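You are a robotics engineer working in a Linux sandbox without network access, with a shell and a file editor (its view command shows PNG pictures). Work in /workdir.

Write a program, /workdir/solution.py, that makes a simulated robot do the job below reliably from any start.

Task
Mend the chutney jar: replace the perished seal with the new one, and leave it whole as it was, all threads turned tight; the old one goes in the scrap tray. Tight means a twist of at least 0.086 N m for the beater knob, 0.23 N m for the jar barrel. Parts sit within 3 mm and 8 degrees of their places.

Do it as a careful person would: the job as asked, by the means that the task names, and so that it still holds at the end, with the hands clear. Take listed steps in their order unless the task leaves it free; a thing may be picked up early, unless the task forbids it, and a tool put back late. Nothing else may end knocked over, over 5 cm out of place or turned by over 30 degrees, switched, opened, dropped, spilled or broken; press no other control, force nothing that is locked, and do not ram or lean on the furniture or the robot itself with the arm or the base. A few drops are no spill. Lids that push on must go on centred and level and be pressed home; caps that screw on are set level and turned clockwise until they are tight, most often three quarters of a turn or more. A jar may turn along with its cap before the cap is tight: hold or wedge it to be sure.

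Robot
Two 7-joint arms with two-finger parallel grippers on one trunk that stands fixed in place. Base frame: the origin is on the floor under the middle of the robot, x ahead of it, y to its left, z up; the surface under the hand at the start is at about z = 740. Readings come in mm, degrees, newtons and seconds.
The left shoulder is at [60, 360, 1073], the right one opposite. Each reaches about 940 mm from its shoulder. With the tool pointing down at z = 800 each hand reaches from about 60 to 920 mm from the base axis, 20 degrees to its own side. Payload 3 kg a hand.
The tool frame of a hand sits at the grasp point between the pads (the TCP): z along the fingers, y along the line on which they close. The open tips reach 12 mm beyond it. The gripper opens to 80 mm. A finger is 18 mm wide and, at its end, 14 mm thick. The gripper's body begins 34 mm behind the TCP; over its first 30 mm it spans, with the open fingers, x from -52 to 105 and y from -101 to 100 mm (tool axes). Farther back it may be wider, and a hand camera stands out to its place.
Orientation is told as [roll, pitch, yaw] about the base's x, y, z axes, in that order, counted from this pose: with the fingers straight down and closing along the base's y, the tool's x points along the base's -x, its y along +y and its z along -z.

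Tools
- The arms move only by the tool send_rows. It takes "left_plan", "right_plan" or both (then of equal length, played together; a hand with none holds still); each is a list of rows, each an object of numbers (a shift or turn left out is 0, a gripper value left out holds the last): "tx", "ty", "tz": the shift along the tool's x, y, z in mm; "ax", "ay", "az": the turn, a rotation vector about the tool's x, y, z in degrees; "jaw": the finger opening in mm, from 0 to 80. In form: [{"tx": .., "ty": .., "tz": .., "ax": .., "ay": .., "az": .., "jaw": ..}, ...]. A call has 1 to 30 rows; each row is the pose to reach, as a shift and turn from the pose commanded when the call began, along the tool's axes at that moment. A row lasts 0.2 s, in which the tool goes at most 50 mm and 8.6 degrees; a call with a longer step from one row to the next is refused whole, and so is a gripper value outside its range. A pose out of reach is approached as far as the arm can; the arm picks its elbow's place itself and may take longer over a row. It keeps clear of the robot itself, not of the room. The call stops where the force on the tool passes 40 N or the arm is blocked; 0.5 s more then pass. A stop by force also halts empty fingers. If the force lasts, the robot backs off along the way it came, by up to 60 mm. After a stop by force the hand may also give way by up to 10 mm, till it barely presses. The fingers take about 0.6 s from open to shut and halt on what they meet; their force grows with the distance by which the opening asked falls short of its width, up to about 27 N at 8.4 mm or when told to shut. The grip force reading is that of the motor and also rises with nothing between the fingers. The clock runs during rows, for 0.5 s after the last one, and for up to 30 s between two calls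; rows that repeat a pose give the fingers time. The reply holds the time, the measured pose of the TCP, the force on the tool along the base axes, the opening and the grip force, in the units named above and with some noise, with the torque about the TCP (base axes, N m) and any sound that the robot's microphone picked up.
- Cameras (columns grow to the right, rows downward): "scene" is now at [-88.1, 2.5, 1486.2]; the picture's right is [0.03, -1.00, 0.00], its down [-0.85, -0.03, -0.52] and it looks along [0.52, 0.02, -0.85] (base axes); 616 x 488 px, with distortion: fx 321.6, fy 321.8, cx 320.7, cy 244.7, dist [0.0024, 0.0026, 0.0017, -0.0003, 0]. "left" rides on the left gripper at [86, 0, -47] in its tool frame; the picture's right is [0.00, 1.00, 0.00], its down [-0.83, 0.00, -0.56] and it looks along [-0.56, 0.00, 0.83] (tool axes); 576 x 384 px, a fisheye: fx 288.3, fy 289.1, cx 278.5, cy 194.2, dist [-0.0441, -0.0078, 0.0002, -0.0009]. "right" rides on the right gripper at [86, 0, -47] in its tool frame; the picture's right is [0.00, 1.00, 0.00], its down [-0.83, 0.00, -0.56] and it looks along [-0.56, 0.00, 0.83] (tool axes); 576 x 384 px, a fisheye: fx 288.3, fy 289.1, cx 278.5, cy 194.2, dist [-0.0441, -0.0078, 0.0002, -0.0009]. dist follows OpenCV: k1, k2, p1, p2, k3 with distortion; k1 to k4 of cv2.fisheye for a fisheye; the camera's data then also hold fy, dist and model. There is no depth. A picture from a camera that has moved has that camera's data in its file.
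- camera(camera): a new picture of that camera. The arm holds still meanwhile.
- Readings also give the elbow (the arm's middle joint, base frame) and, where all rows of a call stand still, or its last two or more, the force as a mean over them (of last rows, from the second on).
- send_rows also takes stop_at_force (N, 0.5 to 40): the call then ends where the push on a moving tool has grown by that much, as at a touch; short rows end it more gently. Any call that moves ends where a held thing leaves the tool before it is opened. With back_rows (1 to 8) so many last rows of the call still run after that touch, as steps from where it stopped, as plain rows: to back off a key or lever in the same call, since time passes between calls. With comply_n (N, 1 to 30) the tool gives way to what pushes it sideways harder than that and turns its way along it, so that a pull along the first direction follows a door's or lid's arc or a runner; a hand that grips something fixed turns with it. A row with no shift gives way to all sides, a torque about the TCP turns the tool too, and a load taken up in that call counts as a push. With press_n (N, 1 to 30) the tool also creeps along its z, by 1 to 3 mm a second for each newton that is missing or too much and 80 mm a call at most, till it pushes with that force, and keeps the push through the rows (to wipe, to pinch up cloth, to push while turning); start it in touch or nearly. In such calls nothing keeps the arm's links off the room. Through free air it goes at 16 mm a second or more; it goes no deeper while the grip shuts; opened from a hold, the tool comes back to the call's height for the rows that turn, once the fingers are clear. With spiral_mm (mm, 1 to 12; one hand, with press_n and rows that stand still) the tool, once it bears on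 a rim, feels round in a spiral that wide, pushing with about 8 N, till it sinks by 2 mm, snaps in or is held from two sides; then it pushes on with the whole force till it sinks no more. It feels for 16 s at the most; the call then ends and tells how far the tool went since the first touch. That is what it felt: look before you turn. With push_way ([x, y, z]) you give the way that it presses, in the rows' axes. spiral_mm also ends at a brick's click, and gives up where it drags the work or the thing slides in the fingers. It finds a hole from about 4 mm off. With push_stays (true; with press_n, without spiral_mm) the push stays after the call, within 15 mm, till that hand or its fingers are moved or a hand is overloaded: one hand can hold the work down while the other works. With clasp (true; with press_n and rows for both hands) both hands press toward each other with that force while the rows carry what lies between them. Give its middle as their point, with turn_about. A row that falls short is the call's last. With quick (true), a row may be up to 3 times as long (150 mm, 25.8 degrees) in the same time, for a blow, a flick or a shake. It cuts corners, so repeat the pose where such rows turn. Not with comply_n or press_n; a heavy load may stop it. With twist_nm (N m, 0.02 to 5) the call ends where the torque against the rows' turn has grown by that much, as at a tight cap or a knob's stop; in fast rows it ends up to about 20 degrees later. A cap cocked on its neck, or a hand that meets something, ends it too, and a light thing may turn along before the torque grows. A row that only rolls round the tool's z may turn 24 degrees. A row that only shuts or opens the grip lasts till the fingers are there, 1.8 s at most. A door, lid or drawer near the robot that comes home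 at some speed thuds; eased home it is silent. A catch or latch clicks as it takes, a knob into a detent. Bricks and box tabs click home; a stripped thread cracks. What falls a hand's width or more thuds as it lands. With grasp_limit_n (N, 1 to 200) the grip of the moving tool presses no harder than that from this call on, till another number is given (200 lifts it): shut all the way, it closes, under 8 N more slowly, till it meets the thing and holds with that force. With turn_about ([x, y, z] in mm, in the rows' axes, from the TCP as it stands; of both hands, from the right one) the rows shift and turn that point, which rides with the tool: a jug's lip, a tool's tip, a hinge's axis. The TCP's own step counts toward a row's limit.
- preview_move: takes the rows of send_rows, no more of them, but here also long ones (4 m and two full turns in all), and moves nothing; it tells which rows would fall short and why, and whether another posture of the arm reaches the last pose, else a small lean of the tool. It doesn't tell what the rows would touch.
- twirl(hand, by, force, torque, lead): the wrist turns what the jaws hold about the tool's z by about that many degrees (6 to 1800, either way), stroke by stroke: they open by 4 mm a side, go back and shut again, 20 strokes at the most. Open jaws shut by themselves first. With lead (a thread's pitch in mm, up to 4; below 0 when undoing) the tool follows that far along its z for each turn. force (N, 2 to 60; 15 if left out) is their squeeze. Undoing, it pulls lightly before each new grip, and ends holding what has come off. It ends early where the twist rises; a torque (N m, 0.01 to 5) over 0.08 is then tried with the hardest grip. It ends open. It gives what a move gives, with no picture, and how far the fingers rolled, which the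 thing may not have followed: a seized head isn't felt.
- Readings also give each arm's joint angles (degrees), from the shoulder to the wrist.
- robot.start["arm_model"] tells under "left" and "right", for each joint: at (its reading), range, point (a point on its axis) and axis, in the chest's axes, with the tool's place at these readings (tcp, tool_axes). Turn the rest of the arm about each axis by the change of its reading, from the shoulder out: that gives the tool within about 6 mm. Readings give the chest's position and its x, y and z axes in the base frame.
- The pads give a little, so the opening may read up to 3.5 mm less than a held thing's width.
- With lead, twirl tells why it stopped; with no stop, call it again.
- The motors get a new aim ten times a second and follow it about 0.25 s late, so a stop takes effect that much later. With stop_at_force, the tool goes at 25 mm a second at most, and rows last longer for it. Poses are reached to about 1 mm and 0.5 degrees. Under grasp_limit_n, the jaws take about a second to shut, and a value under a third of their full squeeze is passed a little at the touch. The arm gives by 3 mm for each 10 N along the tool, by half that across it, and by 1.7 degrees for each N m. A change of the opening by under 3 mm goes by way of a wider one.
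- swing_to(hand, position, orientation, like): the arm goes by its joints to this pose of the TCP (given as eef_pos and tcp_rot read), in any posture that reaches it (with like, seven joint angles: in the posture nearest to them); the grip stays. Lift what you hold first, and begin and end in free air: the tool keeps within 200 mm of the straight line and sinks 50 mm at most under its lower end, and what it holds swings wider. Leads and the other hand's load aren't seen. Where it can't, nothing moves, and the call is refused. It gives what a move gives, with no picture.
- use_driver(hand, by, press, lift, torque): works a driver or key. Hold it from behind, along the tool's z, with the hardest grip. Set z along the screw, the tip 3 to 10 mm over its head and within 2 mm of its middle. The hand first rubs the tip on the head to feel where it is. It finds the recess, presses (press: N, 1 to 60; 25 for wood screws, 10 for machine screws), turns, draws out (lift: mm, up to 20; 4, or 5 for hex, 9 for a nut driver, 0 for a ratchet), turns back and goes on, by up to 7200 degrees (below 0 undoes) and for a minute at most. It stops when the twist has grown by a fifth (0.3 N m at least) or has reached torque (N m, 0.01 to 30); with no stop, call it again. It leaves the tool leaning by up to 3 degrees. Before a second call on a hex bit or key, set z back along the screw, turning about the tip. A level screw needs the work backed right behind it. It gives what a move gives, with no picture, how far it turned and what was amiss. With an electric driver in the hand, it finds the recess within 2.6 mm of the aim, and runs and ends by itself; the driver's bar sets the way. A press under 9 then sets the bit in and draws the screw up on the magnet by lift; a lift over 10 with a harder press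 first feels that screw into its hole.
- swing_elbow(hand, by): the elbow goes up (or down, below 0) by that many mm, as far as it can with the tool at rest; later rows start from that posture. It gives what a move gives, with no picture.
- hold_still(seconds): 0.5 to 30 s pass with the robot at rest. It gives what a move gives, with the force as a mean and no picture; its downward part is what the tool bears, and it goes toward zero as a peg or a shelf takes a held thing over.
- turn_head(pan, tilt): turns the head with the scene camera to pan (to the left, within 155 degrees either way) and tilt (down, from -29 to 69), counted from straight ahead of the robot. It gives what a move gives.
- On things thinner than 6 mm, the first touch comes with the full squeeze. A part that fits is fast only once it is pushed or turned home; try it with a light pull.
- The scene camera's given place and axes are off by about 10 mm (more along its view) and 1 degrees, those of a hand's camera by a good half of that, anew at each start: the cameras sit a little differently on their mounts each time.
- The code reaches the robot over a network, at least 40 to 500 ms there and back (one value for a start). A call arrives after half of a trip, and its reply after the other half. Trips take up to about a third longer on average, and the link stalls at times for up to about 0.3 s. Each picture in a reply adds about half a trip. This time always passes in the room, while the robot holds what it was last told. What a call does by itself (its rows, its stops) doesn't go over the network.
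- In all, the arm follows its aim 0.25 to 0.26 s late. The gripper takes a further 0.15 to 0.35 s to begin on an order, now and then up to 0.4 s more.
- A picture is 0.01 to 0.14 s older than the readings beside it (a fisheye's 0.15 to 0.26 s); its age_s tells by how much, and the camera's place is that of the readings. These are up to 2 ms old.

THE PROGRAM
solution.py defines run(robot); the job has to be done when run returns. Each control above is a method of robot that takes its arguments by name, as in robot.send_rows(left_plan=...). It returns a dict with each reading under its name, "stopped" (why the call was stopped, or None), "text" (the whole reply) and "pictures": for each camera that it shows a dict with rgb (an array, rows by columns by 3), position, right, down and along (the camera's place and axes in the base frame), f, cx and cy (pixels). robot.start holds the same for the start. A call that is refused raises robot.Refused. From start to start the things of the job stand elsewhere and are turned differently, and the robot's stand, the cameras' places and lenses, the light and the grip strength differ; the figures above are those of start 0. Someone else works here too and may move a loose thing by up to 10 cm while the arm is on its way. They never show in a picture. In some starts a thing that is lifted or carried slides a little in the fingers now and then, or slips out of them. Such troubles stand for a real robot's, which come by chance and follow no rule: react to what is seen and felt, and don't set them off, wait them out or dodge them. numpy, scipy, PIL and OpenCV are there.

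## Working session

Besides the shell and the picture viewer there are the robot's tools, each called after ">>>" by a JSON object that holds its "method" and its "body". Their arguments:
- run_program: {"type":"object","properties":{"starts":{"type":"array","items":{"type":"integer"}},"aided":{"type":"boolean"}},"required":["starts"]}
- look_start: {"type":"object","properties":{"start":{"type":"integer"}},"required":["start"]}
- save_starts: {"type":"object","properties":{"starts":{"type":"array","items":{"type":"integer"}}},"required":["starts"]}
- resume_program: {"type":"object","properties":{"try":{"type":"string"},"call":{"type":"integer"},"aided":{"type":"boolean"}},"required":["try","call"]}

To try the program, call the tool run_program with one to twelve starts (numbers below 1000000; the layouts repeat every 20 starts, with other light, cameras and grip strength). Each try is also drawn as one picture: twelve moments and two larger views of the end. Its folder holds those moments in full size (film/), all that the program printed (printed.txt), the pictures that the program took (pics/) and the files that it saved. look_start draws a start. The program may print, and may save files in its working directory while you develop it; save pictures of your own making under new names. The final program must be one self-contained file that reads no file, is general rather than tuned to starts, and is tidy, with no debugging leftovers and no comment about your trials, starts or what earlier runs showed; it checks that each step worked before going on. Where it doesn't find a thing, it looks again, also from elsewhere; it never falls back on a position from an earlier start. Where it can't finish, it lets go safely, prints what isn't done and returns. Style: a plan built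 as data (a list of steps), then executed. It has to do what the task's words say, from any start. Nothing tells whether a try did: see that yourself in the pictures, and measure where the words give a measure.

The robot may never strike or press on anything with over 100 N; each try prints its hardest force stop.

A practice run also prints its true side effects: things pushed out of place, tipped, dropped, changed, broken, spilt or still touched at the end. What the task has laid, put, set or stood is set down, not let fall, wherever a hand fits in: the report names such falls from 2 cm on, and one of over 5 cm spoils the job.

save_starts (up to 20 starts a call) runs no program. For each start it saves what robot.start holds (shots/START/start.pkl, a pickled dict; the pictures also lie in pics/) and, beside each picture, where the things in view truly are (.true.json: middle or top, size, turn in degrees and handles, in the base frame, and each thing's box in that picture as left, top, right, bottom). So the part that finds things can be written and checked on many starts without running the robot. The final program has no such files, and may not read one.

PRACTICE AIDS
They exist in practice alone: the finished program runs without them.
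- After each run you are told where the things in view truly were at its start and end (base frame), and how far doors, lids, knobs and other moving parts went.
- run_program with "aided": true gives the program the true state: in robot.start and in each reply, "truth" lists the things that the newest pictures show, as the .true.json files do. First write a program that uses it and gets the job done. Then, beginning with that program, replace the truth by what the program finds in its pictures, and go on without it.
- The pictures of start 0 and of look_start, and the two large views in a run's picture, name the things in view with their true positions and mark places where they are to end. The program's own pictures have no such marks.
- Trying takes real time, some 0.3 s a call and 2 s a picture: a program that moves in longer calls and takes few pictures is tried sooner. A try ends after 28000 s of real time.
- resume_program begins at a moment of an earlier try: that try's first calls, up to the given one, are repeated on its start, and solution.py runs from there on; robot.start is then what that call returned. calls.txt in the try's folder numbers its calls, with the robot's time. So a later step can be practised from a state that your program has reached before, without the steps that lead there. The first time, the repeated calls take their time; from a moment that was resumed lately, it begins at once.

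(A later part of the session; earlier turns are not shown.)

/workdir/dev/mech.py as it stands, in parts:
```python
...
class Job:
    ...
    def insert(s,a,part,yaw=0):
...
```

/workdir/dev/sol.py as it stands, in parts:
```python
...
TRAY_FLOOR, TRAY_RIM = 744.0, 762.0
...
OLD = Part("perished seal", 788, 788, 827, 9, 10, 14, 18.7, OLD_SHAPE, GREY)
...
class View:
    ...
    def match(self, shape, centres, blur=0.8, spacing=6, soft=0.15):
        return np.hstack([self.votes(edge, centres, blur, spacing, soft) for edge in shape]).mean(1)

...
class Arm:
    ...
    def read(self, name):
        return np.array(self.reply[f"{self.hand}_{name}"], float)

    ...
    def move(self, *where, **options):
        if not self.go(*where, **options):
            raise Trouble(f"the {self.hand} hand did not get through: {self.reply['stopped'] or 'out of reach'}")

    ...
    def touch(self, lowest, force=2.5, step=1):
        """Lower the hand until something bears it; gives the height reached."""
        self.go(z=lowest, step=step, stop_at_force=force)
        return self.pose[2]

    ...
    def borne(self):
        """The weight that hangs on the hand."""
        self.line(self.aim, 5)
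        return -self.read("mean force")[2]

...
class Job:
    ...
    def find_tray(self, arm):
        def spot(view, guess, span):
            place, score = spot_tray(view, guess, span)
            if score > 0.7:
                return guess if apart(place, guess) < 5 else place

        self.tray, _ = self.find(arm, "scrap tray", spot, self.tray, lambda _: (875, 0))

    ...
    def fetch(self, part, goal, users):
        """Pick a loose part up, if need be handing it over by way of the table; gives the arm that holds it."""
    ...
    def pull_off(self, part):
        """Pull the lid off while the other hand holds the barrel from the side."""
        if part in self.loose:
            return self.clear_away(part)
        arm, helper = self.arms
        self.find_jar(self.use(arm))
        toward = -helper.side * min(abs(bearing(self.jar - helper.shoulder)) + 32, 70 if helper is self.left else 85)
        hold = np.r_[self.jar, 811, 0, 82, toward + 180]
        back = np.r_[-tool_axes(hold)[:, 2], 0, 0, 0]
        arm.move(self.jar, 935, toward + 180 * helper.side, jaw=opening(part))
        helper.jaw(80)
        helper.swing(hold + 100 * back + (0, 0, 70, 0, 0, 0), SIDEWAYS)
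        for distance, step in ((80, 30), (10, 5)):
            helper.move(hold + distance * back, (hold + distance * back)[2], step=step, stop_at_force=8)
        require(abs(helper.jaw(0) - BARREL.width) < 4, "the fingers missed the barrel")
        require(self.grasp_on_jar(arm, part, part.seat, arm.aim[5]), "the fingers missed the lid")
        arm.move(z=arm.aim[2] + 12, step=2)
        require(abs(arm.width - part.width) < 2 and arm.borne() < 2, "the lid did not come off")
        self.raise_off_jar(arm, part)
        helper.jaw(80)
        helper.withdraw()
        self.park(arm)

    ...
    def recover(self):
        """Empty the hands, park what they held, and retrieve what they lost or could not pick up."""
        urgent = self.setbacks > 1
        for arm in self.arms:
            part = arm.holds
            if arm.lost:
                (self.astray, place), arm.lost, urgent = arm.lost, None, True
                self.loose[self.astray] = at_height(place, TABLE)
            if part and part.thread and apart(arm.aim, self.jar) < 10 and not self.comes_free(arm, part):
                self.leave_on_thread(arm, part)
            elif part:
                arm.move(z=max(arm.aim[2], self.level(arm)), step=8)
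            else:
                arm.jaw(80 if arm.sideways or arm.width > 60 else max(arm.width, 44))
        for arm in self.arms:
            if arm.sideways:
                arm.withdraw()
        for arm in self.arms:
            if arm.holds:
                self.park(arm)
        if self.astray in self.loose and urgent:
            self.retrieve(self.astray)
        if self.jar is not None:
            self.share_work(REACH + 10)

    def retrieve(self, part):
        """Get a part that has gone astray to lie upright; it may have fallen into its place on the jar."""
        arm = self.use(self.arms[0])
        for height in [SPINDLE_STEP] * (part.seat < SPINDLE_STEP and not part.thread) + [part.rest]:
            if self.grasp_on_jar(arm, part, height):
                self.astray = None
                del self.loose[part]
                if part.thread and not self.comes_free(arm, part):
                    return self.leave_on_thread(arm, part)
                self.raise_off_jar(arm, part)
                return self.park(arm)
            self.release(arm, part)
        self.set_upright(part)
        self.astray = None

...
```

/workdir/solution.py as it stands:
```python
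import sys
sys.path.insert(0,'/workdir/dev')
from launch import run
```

```bash
cd /workdir; python - <<'E'
p='dev/sol.py'; s=open(p).read()
def rep(a,b):
    global s
    assert s.count(a)==1,(s.count(a),a)
    s=s.replace(a,b)
rep('''        if part in self.loose:
            arm = self.fetch(part, self.tray, self.arms)
        self.find_tray(arm)
''','''        if self.stays_in_tray(part):
            self.astray = None
            return
        if part in self.loose:
            arm = self.fetch(part, self.tray, self.arms)
        self.find_tray(arm)
''')
rep('''        if self.astray in self.loose and urgent:
''','''        if self.astray in self.loose and urgent and not self.stays_in_tray(self.astray):
''')
rep('''    def retrieve(self, part):
''','''    def stays_in_tray(self, part):
        """Whether it is the perished seal, fallen into a nook of the tray where the fingers do not get at it."""
        return part is OLD and part in self.loose and self.loose[part][2] == TRAY_FLOOR and self.setbacks > 2

    def retrieve(self, part):
''')
open(p,'w').write(s)
E
python -c "
import sys; sys.path.insert(0,'dev'); import sol"; sed -n '/^def perform/,$p' dev/sol.py
```

```text
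def perform(job, action, *arguments):
    """Run a step, after a setback anew and with empty hands; tells whether it worked."""
    for job.setbacks in range(ATTEMPTS):
        try:
            if job.setbacks and action is not Job.give_up:
                job.recover()
            action(job, *arguments)
            return True
        except (Trouble, job.robot.Refused) as trouble:
            print(f"  {trouble}")
            if isinstance(trouble, Hopeless):
                break
    return False


def run(robot):
    job = Job(robot)
    for index, step in enumerate(PLAN):
        print(describe(step))
        if not perform(job, *step):
            perform(job, Job.give_up)
            print("Not done:", ", ".join(map(describe, PLAN[index:])))
            return
    print("The jar is mended.")
```

>>> {"method": "run_program", "body": {"starts": [152,153,154,155,156,157,158,159,165,160,161,162], "aided": true}}

```text
start 152: the program ran to its end; ended at 242 s after 120 calls; force stops 0; side effects: none; picture: runs/040_start152/film.png
truly, at the start (base frame, mm): jar holder middle [621.0, 117.0, 754.0], turned -79.0 degrees; jar foot middle [616.0, 116.0, 790.0], turned -79.0 degrees; new seal middle [669.0, 302.0, 760.0], turned -76.0 degrees; jar barrel middle [621.0, 117.0, 822.0], turned -79.0 degrees; chutney jar lid middle [621.0, 117.0, 879.0], turned -79.0 degrees; scrap top [629.0, -68.0, 744.0], turned -163.0 degrees; scrap tray middle [629.0, -68.0, 751.0], turned -163.0 degrees; spares board middle [669.0, 302.0, 751.0], turned -76.0 degrees
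truly, at the end (base frame, mm): jar holder middle [621.0, 117.0, 754.0], turned -79.0 degrees; jar foot middle [647.0, 578.0, 776.0], turned 54.0 degrees; new seal middle [669.0, 302.0, 760.0], turned -76.0 degrees; wire beater middle [643.0, 581.0, 801.0], turned 54.0 degrees; beater knob middle [643.0, 581.0, 812.0], turned 54.0 degrees; jar barrel middle [643.0, 581.0, 814.0], turned 85.0 degrees; chutney jar lid middle [536.0, 248.0, 759.0], turned -2.0 degrees; scrap top [629.0, -68.0, 744.0], turned -163.0 degrees
the barrel cannot be set down here|the barrel cannot be set down here|the barrel cannot be set down here|the barrel cannot be set down here|the barrel cannot be set down here|the barrel cannot be set down here|the barrel cannot be set down here|Not done: unscrew the barrel, unscrew the knob, lift off the beater, lift off the thrust w ; real min 5

start 153: the program ran to its end; ended at 916 s after 533 calls; force stops 0; side effects: none; picture: runs/040_start153/film.png
truly, at the start (base frame, mm): jar holder middle [412.0, 97.0, 754.0], turned -132.0 degrees; jar foot middle [408.0, 100.0, 790.0], turned -132.0 degrees; new seal middle [522.0, 406.0, 760.0], turned -103.0 degrees; jar barrel middle [412.0, 97.0, 822.0], turned -132.0 degrees; chutney jar lid middle [412.0, 97.0, 879.0], turned -132.0 degrees; scrap top [566.0, -132.0, 744.0], turned -92.0 degrees; spares board middle [522.0, 406.0, 751.0], turned -103.0 degrees; scrap tray middle [566.0, -132.0, 751.0], turned -92.0 degrees; chutney jar leaflet middle [794.0, 310.0, 873.0], turned -95.0 degrees
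truly, at the end (base frame, mm): jar holder middle [412.0, 97.0, 754.0], turned -132.0 degrees; jar foot middle [409.0, 101.0, 790.0], turned -134.0 degrees; new seal middle [412.0, 98.0, 792.0], turned -105.0 degrees; nylon washer middle [412.0, 98.0, 800.0], turned -132.0 degrees; thrust washer middle [412.0, 98.0, 806.0], turned -132.0 degrees; wire beater middle [412.0, 98.0, 815.0], turned -139.0 degrees; beater knob middle [412.0, 97.0, 826.0], turned -65.0 degrees; jar barrel middle [412.0, 97.0, 822.0], turned -154.0 degrees; chutney jar lid middle [412.0, 97.0, 879.0], turned 117.0 degrees; perished seal middle [564.0, -131.0, 748.0], turned -131.0 degrees; scrap top [566.0, -131.0, 744.0], turned -92.0 degrees; spares board middle [522.0, 406.0, 751.0], turned -103.0 degrees; scrap tray middle [566.0, -131.0, 751.0], turned -92.0 degrees
tw0.15|tw0.38|The jar is mended. ; real min 16

start 154: the program ran to its end; ended at 913 s after 532 calls; force stops 0; side effects: none; picture: runs/040_start154/film.png
truly, at the start (base frame, mm): jar holder middle [566.0, -35.0, 754.0], turned -105.0 degrees; jar foot middle [561.0, -34.0, 790.0], turned -105.0 degrees; new seal middle [559.0, 240.0, 760.0], turned -105.0 degrees; jar barrel middle [566.0, -35.0, 822.0], turned -105.0 degrees; chutney jar lid middle [566.0, -35.0, 879.0], turned -105.0 degrees; scrap top [505.0, -314.0, 744.0], turned -65.0 degrees; chutney jar leaflet middle [781.0, 213.0, 873.0], turned -83.0 degrees; spares board middle [559.0, 240.0, 751.0], turned -105.0 degrees; scrap tray middle [505.0, -314.0, 751.0], turned -65.0 degrees
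truly, at the end (base frame, mm): jar holder middle [566.0, -35.0, 754.0], turned -104.0 degrees; jar foot middle [561.0, -34.0, 790.0], turned -106.0 degrees; new seal middle [565.0, -35.0, 792.0], turned -106.0 degrees; nylon washer middle [566.0, -36.0, 800.0], turned -107.0 degrees; thrust washer middle [566.0, -36.0, 806.0], turned -107.0 degrees; wire beater middle [565.0, -35.0, 815.0], turned -107.0 degrees; beater knob middle [565.0, -35.0, 826.0], turned 16.0 degrees; jar barrel middle [565.0, -35.0, 822.0], turned -101.0 degrees; chutney jar lid middle [565.0, -35.0, 879.0], turned 146.0 degrees; perished seal middle [504.0, -315.0, 748.0], turned -105.0 degrees; scrap top [505.0, -314.0, 744.0], turned -65.0 degrees; scrap tray middle [505.0, -314.0, 751.0], turned -65.0 degrees
tw0.23|tw0.39|The jar is mended. ; real min 15

start 155: the program ran to its end; ended at 984 s after 498 calls; force stops 0; side effects: none; picture: runs/040_start155/film.png
truly, at the start (base frame, mm): jar holder middle [473.0, -5.0, 754.0], turned -150.0 degrees; jar foot middle [471.0, -1.0, 790.0], turned -150.0 degrees; new seal middle [605.0, 246.0, 760.0], turned -111.0 degrees; jar barrel middle [473.0, -5.0, 822.0], turned -150.0 degrees; chutney jar lid middle [473.0, -5.0, 879.0], turned -150.0 degrees; scrap top [592.0, -270.0, 744.0], turned -81.0 degrees; scrap tray middle [592.0, -270.0, 751.0], turned -81.0 degrees; spares board middle [605.0, 246.0, 751.0], turned -111.0 degrees
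truly, at the end (base frame, mm): jar holder middle [473.0, -5.0, 754.0], turned -151.0 degrees; jar foot middle [470.0, -1.0, 790.0], turned -153.0 degrees; new seal middle [473.0, -6.0, 792.0], turned -115.0 degrees; nylon washer middle [473.0, -6.0, 800.0], turned -155.0 degrees; thrust washer middle [473.0, -6.0, 806.0], turned -162.0 degrees; wire beater middle [473.0, -6.0, 815.0], turned -151.0 degrees; beater knob middle [473.0, -5.0, 826.0], turned -70.0 degrees; jar barrel middle [473.0, -5.0, 822.0], turned -160.0 degrees; chutney jar lid middle [473.0, -5.0, 879.0], turned 100.0 degrees; perished seal middle [592.0, -271.0, 748.0], turned -150.0 degrees; scrap top [592.0, -270.0, 744.0], turned -81.0 degrees; scrap tray middle [592.0, -270.0, 751.0], turned -81.0 degrees
tw0.18|tw0.40|The jar is mended. ; real min 16

start 156: the program ran to its end; ended at 888 s after 493 calls; force stops 0; side effects: none; picture: runs/040_start156/film.png
truly, at the start (base frame, mm): jar holder middle [597.0, -3.0, 754.0], turned -108.0 degrees; jar foot middle [593.0, -2.0, 790.0], turned -108.0 degrees; new seal middle [544.0, 301.0, 760.0], turned -67.0 degrees; jar barrel middle [597.0, -3.0, 822.0], turned -108.0 degrees; chutney jar lid middle [597.0, -3.0, 879.0], turned -108.0 degrees; scrap top [570.0, -265.0, 744.0], turned -95.0 degrees; scrap tray middle [570.0, -265.0, 751.0], turned -95.0 degrees; spares board middle [544.0, 301.0, 751.0], turned -67.0 degrees
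truly, at the end (base frame, mm): jar holder middle [597.0, -3.0, 754.0], turned -107.0 degrees; jar foot middle [593.0, -2.0, 790.0], turned -109.0 degrees; new seal middle [597.0, -4.0, 792.0], turned -67.0 degrees; nylon washer middle [597.0, -4.0, 800.0], turned -108.0 degrees; thrust washer middle [597.0, -4.0, 806.0], turned -108.0 degrees; wire beater middle [597.0, -4.0, 815.0], turned -108.0 degrees; beater knob middle [597.0, -3.0, 826.0], turned -17.0 degrees; jar barrel middle [597.0, -3.0, 822.0], turned -109.0 degrees; chutney jar lid middle [597.0, -3.0, 879.0], turned 139.0 degrees; perished seal middle [569.0, -265.0, 748.0], turned -107.0 degrees; scrap top [570.0, -265.0, 744.0], turned -95.0 degrees; scrap tray middle [570.0, -265.0, 751.0], turned -95.0 degrees
tw0.17|tw0.41|The jar is mended. ; real min 15

start 157: the program ran to its end; ended at 944 s after 505 calls; force stops 0; side effects: none; picture: runs/040_start157/film.png
truly, at the start (base frame, mm): jar holder middle [694.0, 79.0, 754.0], turned -127.0 degrees; jar foot middle [690.0, 82.0, 790.0], turned -127.0 degrees; new seal middle [682.0, 358.0, 760.0], turned -91.0 degrees; jar barrel middle [694.0, 79.0, 822.0], turned -127.0 degrees; chutney jar lid middle [694.0, 79.0, 879.0], turned -127.0 degrees; scrap top [691.0, -195.0, 744.0], turned -109.0 degrees; scrap tray middle [691.0, -195.0, 751.0], turned -109.0 degrees; spares board middle [682.0, 358.0, 751.0], turned -91.0 degrees
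truly, at the end (base frame, mm): jar holder middle [694.0, 79.0, 754.0], turned -127.0 degrees; jar foot middle [690.0, 82.0, 790.0], turned -129.0 degrees; jar barrel middle [694.0, 79.0, 822.0], turned 36.0 degrees; chutney jar lid middle [694.0, 79.0, 879.0], turned -14.0 degrees; perished seal middle [689.0, -195.0, 748.0], turned -127.0 degrees; scrap top [691.0, -195.0, 744.0], turned -109.0 degrees
tw0.14|tw0.38|The jar is mended. ; real min 16

start 158: the program ran to its end; ended at 973 s after 609 calls; force stops 0; side effects: none; picture: runs/040_start158/film.png
truly, at the start (base frame, mm): jar holder middle [601.0, -31.0, 754.0], turned -119.0 degrees; jar foot middle [597.0, -29.0, 790.0], turned -119.0 degrees; new seal middle [701.0, 305.0, 760.0], turned -80.0 degrees; jar barrel middle [601.0, -31.0, 822.0], turned -119.0 degrees; chutney jar lid middle [601.0, -31.0, 879.0], turned -119.0 degrees; scrap top [642.0, -245.0, 744.0], turned -110.0 degrees; scrap tray middle [642.0, -245.0, 751.0], turned -110.0 degrees; spares board middle [701.0, 305.0, 751.0], turned -80.0 degrees; chutney jar leaflet middle [932.0, 267.0, 873.0], turned -102.0 degrees
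truly, at the end (base frame, mm): jar holder middle [601.0, -31.0, 754.0], turned -118.0 degrees; jar foot middle [597.0, -29.0, 790.0], turned -120.0 degrees; new seal middle [601.0, -31.0, 792.0], turned -84.0 degrees; nylon washer middle [601.0, -30.0, 800.0], turned -125.0 degrees; thrust washer middle [601.0, -30.0, 806.0], turned -125.0 degrees; wire beater middle [601.0, -31.0, 815.0], turned -114.0 degrees; beater knob middle [601.0, -31.0, 826.0], turned -8.0 degrees; jar barrel middle [601.0, -31.0, 822.0], turned -114.0 degrees; chutney jar lid middle [601.0, -31.0, 879.0], turned 159.0 degrees; perished seal middle [641.0, -242.0, 748.0], turned -95.0 degrees; scrap top [642.0, -245.0, 744.0], turned -110.0 degrees; scrap tray middle [642.0, -245.0, 751.0], turned -110.0 degrees
tw0.26|tw0.39|The jar is mended. ; real min 17

start 159: the program ran to its end; ended at 791 s after 495 calls; force stops 0; side effects: none; picture: runs/040_start159/film.png
truly, at the start (base frame, mm): jar holder middle [547.0, -3.0, 754.0], turned -34.0 degrees; jar foot middle [544.0, -7.0, 790.0], turned -34.0 degrees; new seal middle [547.0, 221.0, 760.0], turned -87.0 degrees; jar barrel middle [547.0, -3.0, 822.0], turned -34.0 degrees; chutney jar lid middle [547.0, -3.0, 879.0], turned -34.0 degrees; scrap top [613.0, -286.0, 744.0], turned -114.0 degrees; spares board middle [547.0, 221.0, 751.0], turned -87.0 degrees; scrap tray middle [613.0, -286.0, 751.0], turned -114.0 degrees; chutney jar leaflet middle [841.0, 210.0, 873.0], turned -94.0 degrees
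truly, at the end (base frame, mm): jar holder middle [547.0, -3.0, 754.0], turned -35.0 degrees; jar foot middle [544.0, -7.0, 790.0], turned -37.0 degrees; new seal middle [547.0, -3.0, 792.0], turned -98.0 degrees; jar barrel middle [547.0, -3.0, 822.0], turned -39.0 degrees; chutney jar lid middle [547.0, -3.0, 879.0], turned -145.0 degrees; perished seal middle [612.0, -286.0, 748.0], turned -6.0 degrees; scrap top [613.0, -286.0, 744.0], turned -114.0 degrees; scrap tray middle [613.0, -286.0, 751.0], turned -114.0 degrees
tw0.14|tw0.40|The jar is mended. ; real min 14

start 165: the program ran to its end; ended at 790 s after 479 calls; force stops 0; side effects: none; picture: runs/040_start165/film.png
truly, at the start (base frame, mm): jar holder middle [641.0, -42.0, 754.0], turned -89.0 degrees; jar foot middle [636.0, -42.0, 790.0], turned -89.0 degrees; new seal middle [638.0, 230.0, 760.0], turned -114.0 degrees; jar barrel middle [641.0, -42.0, 822.0], turned -89.0 degrees; chutney jar lid middle [641.0, -42.0, 879.0], turned -89.0 degrees; scrap top [649.0, -307.0, 744.0], turned -87.0 degrees; scrap tray middle [649.0, -307.0, 751.0], turned -87.0 degrees; spares board middle [638.0, 230.0, 751.0], turned -114.0 degrees; chutney jar leaflet middle [840.0, 234.0, 873.0], turned -85.0 degrees
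truly, at the end (base frame, mm): jar holder middle [641.0, -42.0, 754.0], turned -88.0 degrees; jar foot middle [636.0, -42.0, 790.0], turned -90.0 degrees; new seal middle [640.0, -42.0, 792.0], turned -118.0 degrees; nylon washer middle [641.0, -41.0, 800.0], turned -92.0 degrees; thrust washer middle [640.0, -42.0, 806.0], turned -92.0 degrees; wire beater middle [641.0, -42.0, 815.0], turned -87.0 degrees; beater knob middle [641.0, -42.0, 826.0], turned 20.0 degrees; jar barrel middle [641.0, -42.0, 822.0], turned -82.0 degrees; chutney jar lid middle [641.0, -42.0, 879.0], turned 159.0 degrees; perished seal middle [646.0, -307.0, 748.0], turned -58.0 degrees; scrap top [649.0, -307.0, 744.0], turned -87.0 degrees; scrap tray middle [649.0, -307.0, 751.0], turned -87.0 degrees
tw0.15|tw0.41|The jar is mended. ; real min 14

start 160: the program ran to its end; ended at 943 s after 579 calls; force stops 0; side effects: none; picture: runs/040_start160/film.png
truly, at the start (base frame, mm): jar holder middle [465.0, -62.0, 754.0], turned -64.0 degrees; jar foot middle [460.0, -64.0, 790.0], turned -64.0 degrees; new seal middle [555.0, 230.0, 760.0], turned -116.0 degrees; jar barrel middle [465.0, -62.0, 822.0], turned -64.0 degrees; chutney jar lid middle [465.0, -62.0, 879.0], turned -64.0 degrees; scrap top [646.0, -68.0, 744.0], turned -49.0 degrees; spares board middle [555.0, 230.0, 751.0], turned -116.0 degrees; scrap tray middle [646.0, -68.0, 751.0], turned -49.0 degrees
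truly, at the end (base frame, mm): jar holder middle [464.0, -62.0, 754.0], turned -63.0 degrees; jar foot middle [460.0, -64.0, 790.0], turned -65.0 degrees; jar barrel middle [464.0, -62.0, 822.0], turned -62.0 degrees; chutney jar lid middle [464.0, -62.0, 879.0], turned -172.0 degrees; perished seal middle [645.0, -69.0, 748.0], turned -64.0 degrees; scrap top [646.0, -68.0, 744.0], turned -49.0 degrees
the beater slipped out of the right hand|[.0]|tw0.15|tw0.39|The jar is mended. ; real min 16

start 161: the program ran to its end; ended at 943 s after 489 calls; force stops 0; side effects: none; picture: runs/040_start161/film.png
truly, at the start (base frame, mm): jar holder middle [600.0, 134.0, 754.0], turned -50.0 degrees; jar foot middle [596.0, 131.0, 790.0], turned -50.0 degrees; new seal middle [540.0, 417.0, 760.0], turned -92.0 degrees; jar barrel middle [600.0, 134.0, 822.0], turned -50.0 degrees; chutney jar lid middle [600.0, 134.0, 879.0], turned -50.0 degrees; scrap top [579.0, -172.0, 744.0], turned -126.0 degrees; spares board middle [540.0, 417.0, 751.0], turned -92.0 degrees; scrap tray middle [579.0, -172.0, 751.0], turned -126.0 degrees; chutney jar leaflet middle [830.0, 354.0, 873.0], turned -92.0 degrees
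truly, at the end (base frame, mm): jar holder middle [600.0, 134.0, 754.0], turned -50.0 degrees; jar foot middle [596.0, 132.0, 790.0], turned -52.0 degrees; new seal middle [599.0, 135.0, 792.0], turned -93.0 degrees; nylon washer middle [600.0, 135.0, 800.0], turned -54.0 degrees; thrust washer middle [599.0, 135.0, 806.0], turned -54.0 degrees; wire beater middle [599.0, 135.0, 815.0], turned -51.0 degrees; beater knob middle [600.0, 135.0, 826.0], turned 40.0 degrees; jar barrel middle [600.0, 135.0, 822.0], turned -58.0 degrees; chutney jar lid middle [600.0, 135.0, 879.0], turned -175.0 degrees; perished seal middle [579.0, -172.0, 748.0], turned -53.0 degrees; scrap top [579.0, -172.0, 744.0], turned -126.0 degrees; spares board middle [540.0, 416.0, 751.0], turned -92.0 degrees; scrap tray middle [579.0, -172.0, 751.0], turned -126.0 degrees
tw0.14|tw0.38|The jar is mended. ; real min 16

start 162: the program ran to its end; ended at 1039 s after 564 calls; force stops 0; side effects: none; picture: runs/040_start162/film.png
truly, at the start (base frame, mm): jar holder middle [762.0, -70.0, 754.0], turned -35.0 degrees; jar foot middle [759.0, -74.0, 790.0], turned -35.0 degrees; new seal middle [726.0, 235.0, 760.0], turned -87.0 degrees; jar barrel middle [762.0, -70.0, 822.0], turned -35.0 degrees; chutney jar lid middle [762.0, -70.0, 879.0], turned -35.0 degrees; scrap top [719.0, -287.0, 744.0], turned -85.0 degrees; spares board middle [726.0, 235.0, 751.0], turned -87.0 degrees; scrap tray middle [719.0, -287.0, 751.0], turned -85.0 degrees; chutney jar leaflet middle [989.0, 145.0, 873.0], turned -90.0 degrees
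truly, at the end (base frame, mm): jar holder middle [762.0, -70.0, 754.0], turned -36.0 degrees; jar foot middle [760.0, -74.0, 790.0], turned -37.0 degrees; new seal middle [763.0, -70.0, 792.0], turned -94.0 degrees; jar barrel middle [762.0, -70.0, 822.0], turned 132.0 degrees; chutney jar lid middle [762.0, -70.0, 879.0], turned -152.0 degrees; perished seal middle [723.0, -286.0, 748.0], turned -35.0 degrees; scrap top [719.0, -287.0, 744.0], turned -85.0 degrees
the barrel slipped out of the right hand|tw0.23|tw0.40|The jar is mended. ; real min 17
```

```bash
cd /workdir; n=$(grep -n "unscrew the barrel" runs/040_start152/log.txt | head -1| cut -d: -f1); sed -n "$((n)),$((n+62))p" runs/040_start152/log.txt | grep -v TRUTH | sed 's/ e \[[-0-9,]*\]//; s/ j \[[-0-9,]*\]//' | cut -c1-150
```

```text
>>> unscrew the barrel
57  l  t 111.9 p [535.0,248.5,900.8] r [-0.1,-0.2,-29.9] F [0.0,-0.1,-0.3] Tz 0.0 w 43.6 0.0
58  l  t 113.5 p [620.1,115.9,898.9] r [0.0,0.0,0.1] F [0.1,-0.3,-0.3] Tz 0.01 w 43.6 0.0
59  l  t 115.0 p [621.0,116.9,925.0] r [-0.1,0.0,0.0] F [-0.8,0.2,-1.2] Tz 0.02 w 43.6 0.0
60 camera left jar
   search 8 [621.01 116.68 778.  ] 0.58
   search 110 [621.02 116.69 778.  ] 0.58
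   FOUND jar [621.02 116.69 778.  ]
61  l  t 118.4 p [621.1,116.2,926.4] r [-0.1,-0.1,156.7] F [-0.6,-0.4,0.1] Tz 0.03 w 43.6 0.1
62  l  t 119.8 p [621.1,116.3,926.1] r [0.0,-0.2,157.2] F [0.3,-0.1,-0.9] Tz -0.02 w 79.5 0.0
63  l {stop_: 5} t 123.5 p [621.7,117.1,854.4] r [0.0,-0.2,157.1] F [0.0,0.3,-0.9] Tz 0.0 w 79.5 0.2
64  l {stop_: 5} t 124.9 p [621.4,117.1,850.9] r [0.0,-0.2,157.2] F [-0.5,-0.9,0.0] Tz 0.01 w 79.5 0.0
65  l  t 126.8 p [621.4,117.1,850.9] r [-0.1,-0.2,157.2] F [1.0,0.9,0.2] Tz 0.01 w 67.7 28.3
66  l  t 127.8 p [621.2,116.9,851.0] r [0.0,-0.2,164.5] F [-0.1,-0.2,-0.3] Tz -0.37 w 67.7 28.0
67  l  t 130.7 p [620.9,116.7,853.8] r [0.1,-0.1,47.3] F [0.3,0.0,1.3] Tz 0.02 w 67.5 28.6
68  l  t 132.1 p [620.9,117.0,853.3] r [0.0,-0.2,47.3] F [-0.3,0.0,-0.4] Tz 0.03 w 79.9 0.0
69  l  t 135.1 p [620.9,117.3,853.6] r [-0.1,0.1,156.9] F [-0.6,0.5,-0.8] Tz -0.01 w 79.9 0.0
70  l  t 136.2 p [621.1,117.1,853.5] r [-0.1,0.1,157.3] F [-0.5,-0.3,-0.5] Tz -0.05 w 79.9 0.0
71  l  t 138.1 p [621.0,117.0,853.2] r [0.0,-0.2,157.2] F [-0.3,-0.2,-0.2] Tz 0.0 w 67.5 28.5
72  l  t 139.0 p [621.1,116.8,853.3] r [0.0,-0.2,165.3] F [0.2,1.0,0.6] Tz 0.01 w 67.5 28.0
73  l  t 142.4 p [621.2,116.5,856.0] r [0.0,-0.2,47.6] F [0.2,2.6,-1.1] Tz -0.06 w 67.5 27.9
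74  l  t 143.5 p [620.9,115.8,856.0] r [0.1,-0.2,47.6] F [0.0,0.9,-0.2] Tz 0.0 w 80.0 0.1
75  l  t 146.5 p [621.6,116.2,855.2] r [0.1,-0.2,156.7] F [-0.1,-0.7,-0.4] Tz 0.03 w 80.0 0.0
76  l  t 147.8 p [620.5,116.6,855.2] r [0.1,-0.2,157.7] F [-0.8,-0.1,-0.5] Tz -0.05 w 80.0 0.1
77  l  t 148.9 p [621.3,116.7,855.4] r [-0.1,0.3,157.7] F [0.3,0.8,0.0] Tz -0.01 w 80.0 0.0
78  l  t 150.8 p [621.3,116.5,855.3] r [-0.2,0.3,157.3] F [-0.6,-0.6,0.0] Tz 0.03 w 67.8 28.2
79  l  t 152.5 p [621.1,116.8,855.5] r [-0.2,0.2,165.4] F [-0.3,0.3,0.2] Tz -0.03 w 67.8 27.6
80  l  t 156.2 p [620.5,116.9,856.5] r [-0.2,0.2,47.5] F [0.3,-0.1,-1.7] Tz -0.03 w 67.8 28.3
81  l  t 157.3 p [620.9,116.9,860.5] r [-0.1,0.1,47.5] F [0.3,-0.2,-0.5] Tz -0.02 w 67.8 28.0
82  l  t 159.1 p [620.9,116.8,860.4] r [-0.1,0.1,47.5] F [-0.3,0.2,-1.3] Tz 0.0 w 67.8 28.6
83  l  t 160.3 p [621.7,116.7,864.3] r [-0.1,0.1,47.5] F [-0.4,0.4,-0.5] Tz -0.01 w 68.4 0.1
84  l  t 162.0 p [621.6,116.6,864.6] r [0.0,0.0,47.5] F [-0.6,0.8,1.8] Tz 0.01 w 67.3 28.0
85  l {stop_: 8} t 163.0 p [621.2,117.0,866.7] r [-0.1,-0.1,47.4] F [0.8,-0.1,-3.0] Tz -0.01 w 67.3 28.3
   SPOT barrel [520. 448. 740.]
86  l  t 164.4 p [621.2,116.9,919.2] r [0.0,-0.1,47.5] F [0.1,0.6,-3.0] Tz 0.0 w 67.3 27.9
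87  l  t 168.0 p [517.6,448.5,920.2] r [0.2,-0.1,0.4] F [-0.2,0.6,-2.6] Tz 0.0 w 67.3 28.1
88  l {stop_: 5} t 172.0 p [518.9,448.1,851.1] r [0.2,-0.2,0.4] F [-0.1,-0.1,-2.2] Tz 0.0 w 67.3 28.2 STOP row 16 
>>>   the barrel cannot be set down here
89  l  t 174.5 p [519.1,448.0,921.1] r [0.3,-0.1,0.4] F [-0.5,-0.3,-3.0] Tz 0.01 w 67.3 27.8
90  r  t 175.5 p [420.1,-330.3,1080.1] r [0.1,-0.1,0.0] F [0.7,-0.4,-0.8] Tz -0.02 w 79.8 0.1
   SPOT barrel [580. 488. 740.]
91  l  t 177.1 p [577.5,488.7,921.2] r [-0.2,-0.3,0.4] F [0.3,-0.5,-3.3] Tz -0.02 w 67.3 27.6
92  l {stop_: 5} t 181.0 p [578.2,487.9,851.2] r [-0.1,-0.3,0.4] F [-0.2,-0.1,-3.1] Tz 0.0 w 67.3 27.8 STOP row 16 
>>>   the barrel cannot be set down here
93  l  t 183.6 p [578.4,488.1,922.1] r [-0.2,-0.3,0.4] F [-0.3,0.2,-3.8] Tz 0.0 w 67.3 27.9
94  r  t 184.5 p [420.1,-330.3,1080.1] r [0.1,-0.1,0.0] F [-0.5,0.0,0.3] Tz -0.01 w 79.8 0.2
   SPOT barrel [516. 520. 740.]
95  l  t 186.0 p [514.5,520.5,922.5] r [0.3,-0.3,-59.7] F [-0.1,-0.5,-3.2] Tz 0.04 w 67.3 28.4
96  l {stop_: 5} t 190.0 p [514.9,520.0,851.0] r [0.2,-0.3,-59.6] F [1.4,0.0,-2.5] Tz -0.02 w 67.3 27.8 STOP row 16 
>>>   the barrel cannot be set down here
97  l  t 192.6 p [514.0,519.6,920.1] r [0.3,-0.3,-59.5] F [0.6,0.4,-3.2] Tz -0.01 w 67.3 28.2
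98  r  t 193.5 p [420.1,-330.3,1080.1] r [0.1,-0.1,0.0] F [0.2,0.2,-0.1] Tz -0.01 w 79.8 0.0
   SPOT barrel [648. 508. 740.]
99  l  t 195.6 p [646.3,508.7,921.4] r [0.3,-0.3,-59.6] F [-0.7,0.0,-3.0] Tz -0.01 w 67.3 28.6
100  l {stop_: 5} t 199.6 p [647.3,508.7,850.9] r [0.3,-0.3,-59.5] F [0.0,-0.2,-3.2] Tz -0.02 w 67.3 27.7 STOP row 16 
>>>   the barrel cannot be set down here
101  l  t 202.2 p [645.8,508.7,920.0] r [0.3,-0.3,-59.5] F [-0.6,-0.6,-2.7] Tz 0.0 w 67.3 28.2
102  r  t 203.2 p [420.1,-330.3,1080.1] r [0.1,-0.1,0.0] F [-0.3,0.1,0.1] Tz 0.02 w 79.8 0.0
```

```bash
cd /workdir; ./lt 040 162 150 | head; sed -n '/def comes_free/,/def tighten/p' dev/sol.py
```

```text
87 r [763.7,-68.0,920.8] r [0.1,-0.2,-164.5] w 0.1 29.7 STOP row 3 the held thing left the tool
>>> the barrel slipped out of the right hand
471 r {twist: 0.09} [761.6,-69.9,836.1] r [0.1,0.0,25.8] w 21.7 41.3 STOP row 16 the torque grew by the amount asked
516 r {twist: 0.17} [762.0,-70.3,850.0] r [-0.1,0.1,170.8] Tz -0.13 w 67.8 41.0 STOP row 4 the torque grew by the amount asked
    def comes_free(arm, part):
        """Lift a threaded part little by little and weigh it; it is lowered again if the thread has it."""
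        start = arm.aim[2]
        for lift in (4, 7):
            arm.move(z=start + lift, step=2)
            if arm.borne() > part.thread.weight:
                arm.move(z=start, step=2)
                return False
        return True

    @staticmethod
    def tighten(arm, thread):
```

```bash
cd /workdir; python - <<'E'
p='dev/sol.py'; s=open(p).read()
def rep(a,b):
    global s
    assert s.count(a)==1,(s.count(a),a)
    s=s.replace(a,b)
rep('''        """Lift a threaded part little by little and weigh it; it is lowered again if the thread has it."""
        start = arm.aim[2]
        for lift in (4, 7):
            arm.move(z=start + lift, step=2)
            if arm.borne() > part.thread.weight:
                arm.move(z=start, step=2)
                return False
''','''        """Lift a threaded part and weigh it, until it is too high to slide back; it is lowered if the thread has it."""
        start = arm.aim[2]
        for lift in (4, 8, 14, 21, 28):
            arm.move(z=start + lift, step=2)
            if arm.borne() > part.thread.weight:
                arm.touch(start, force=6, step=1.5)
                return False
''')
open(p,'w').write(s)
E
awk 'length>120{print FNR": "$0}' dev/sol.py
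# all grip-loosening events seen in natural runs: grip force near 0 while the width says something is held
python - <<'E'
import glob,re
for f in sorted(glob.glob('/workdir/runs/0[34]*/log.txt')):
    L=[l for l in open(f).read().split('\n')]
    if any('INJECT' in l or 'TOPPLED' in l for l in L): continue
    step=''; prev={}
    for l in L:
        if l.startswith('>>> ') and not l.startswith('>>>  '): step=l[4:]
        m=re.match(r'(\d+) \w* ?([lr]) .* p (\[[^]]*\]).* w ([\d.]+) ([\d.]+)',l)
        if not m: continue
        w,g=float(m[4]),float(m[5]); h=m[2]
        if h in prev and prev[h][1]>15 and g<5 and prev[h][0]>10 and abs(w-prev[h][0])<4: print(f.split('/')[3],step,m[1],m[3],prev[h],w,g)
        prev[h]=(w,g)
E
```

```text
039_start147 screw on the barrel 614 [514.2,383.4,922.0] (67.6, 24.8) 68.4 0.0
040_start152 unscrew the barrel 83 [621.7,116.7,864.3] (67.8, 28.6) 68.4 0.1
```

```bash
cd /workdir; cp dev/sol.py dev/sol_v7.py; cp dev/sol.py solution.py; grep -n -i -E "start [0-9]|trial|earlier|debug|TODO|open\(" solution.py; python -c "import solution"; cat tmp/end.py
```

```text
import re,glob,sys,numpy as np
WANT={'new seal':792,'nylon washer':800,'hrust washer':806,'wire beater':815,'beater knob':826,'jar barrel':822,'tney jar lid':879}
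for d in sorted(sum((glob.glob('/workdir/runs/'+p+'_*') for p in sys.argv[1:]),[])):
    L=[l for l in open(d+'/log.txt') if 'TRUTH' in l]
    T={m[1].strip():(np.array(list(map(float,m[2].split(',')))),float(m[4])) for m in re.finditer(r'([a-z ]+)\[([-\d.,]+)\]y([-\d.]+)t([-\d.]+)',L[-1].replace('TRUTH',''))}
    print(d[14:],[f"{k[-6:]}:{T[k][0][2]-z:.0f},t{T[k][1]:.0f}" for k,z in WANT.items() if k in T and (T[k][0][2]!=z or T[k][1]>0)])
```

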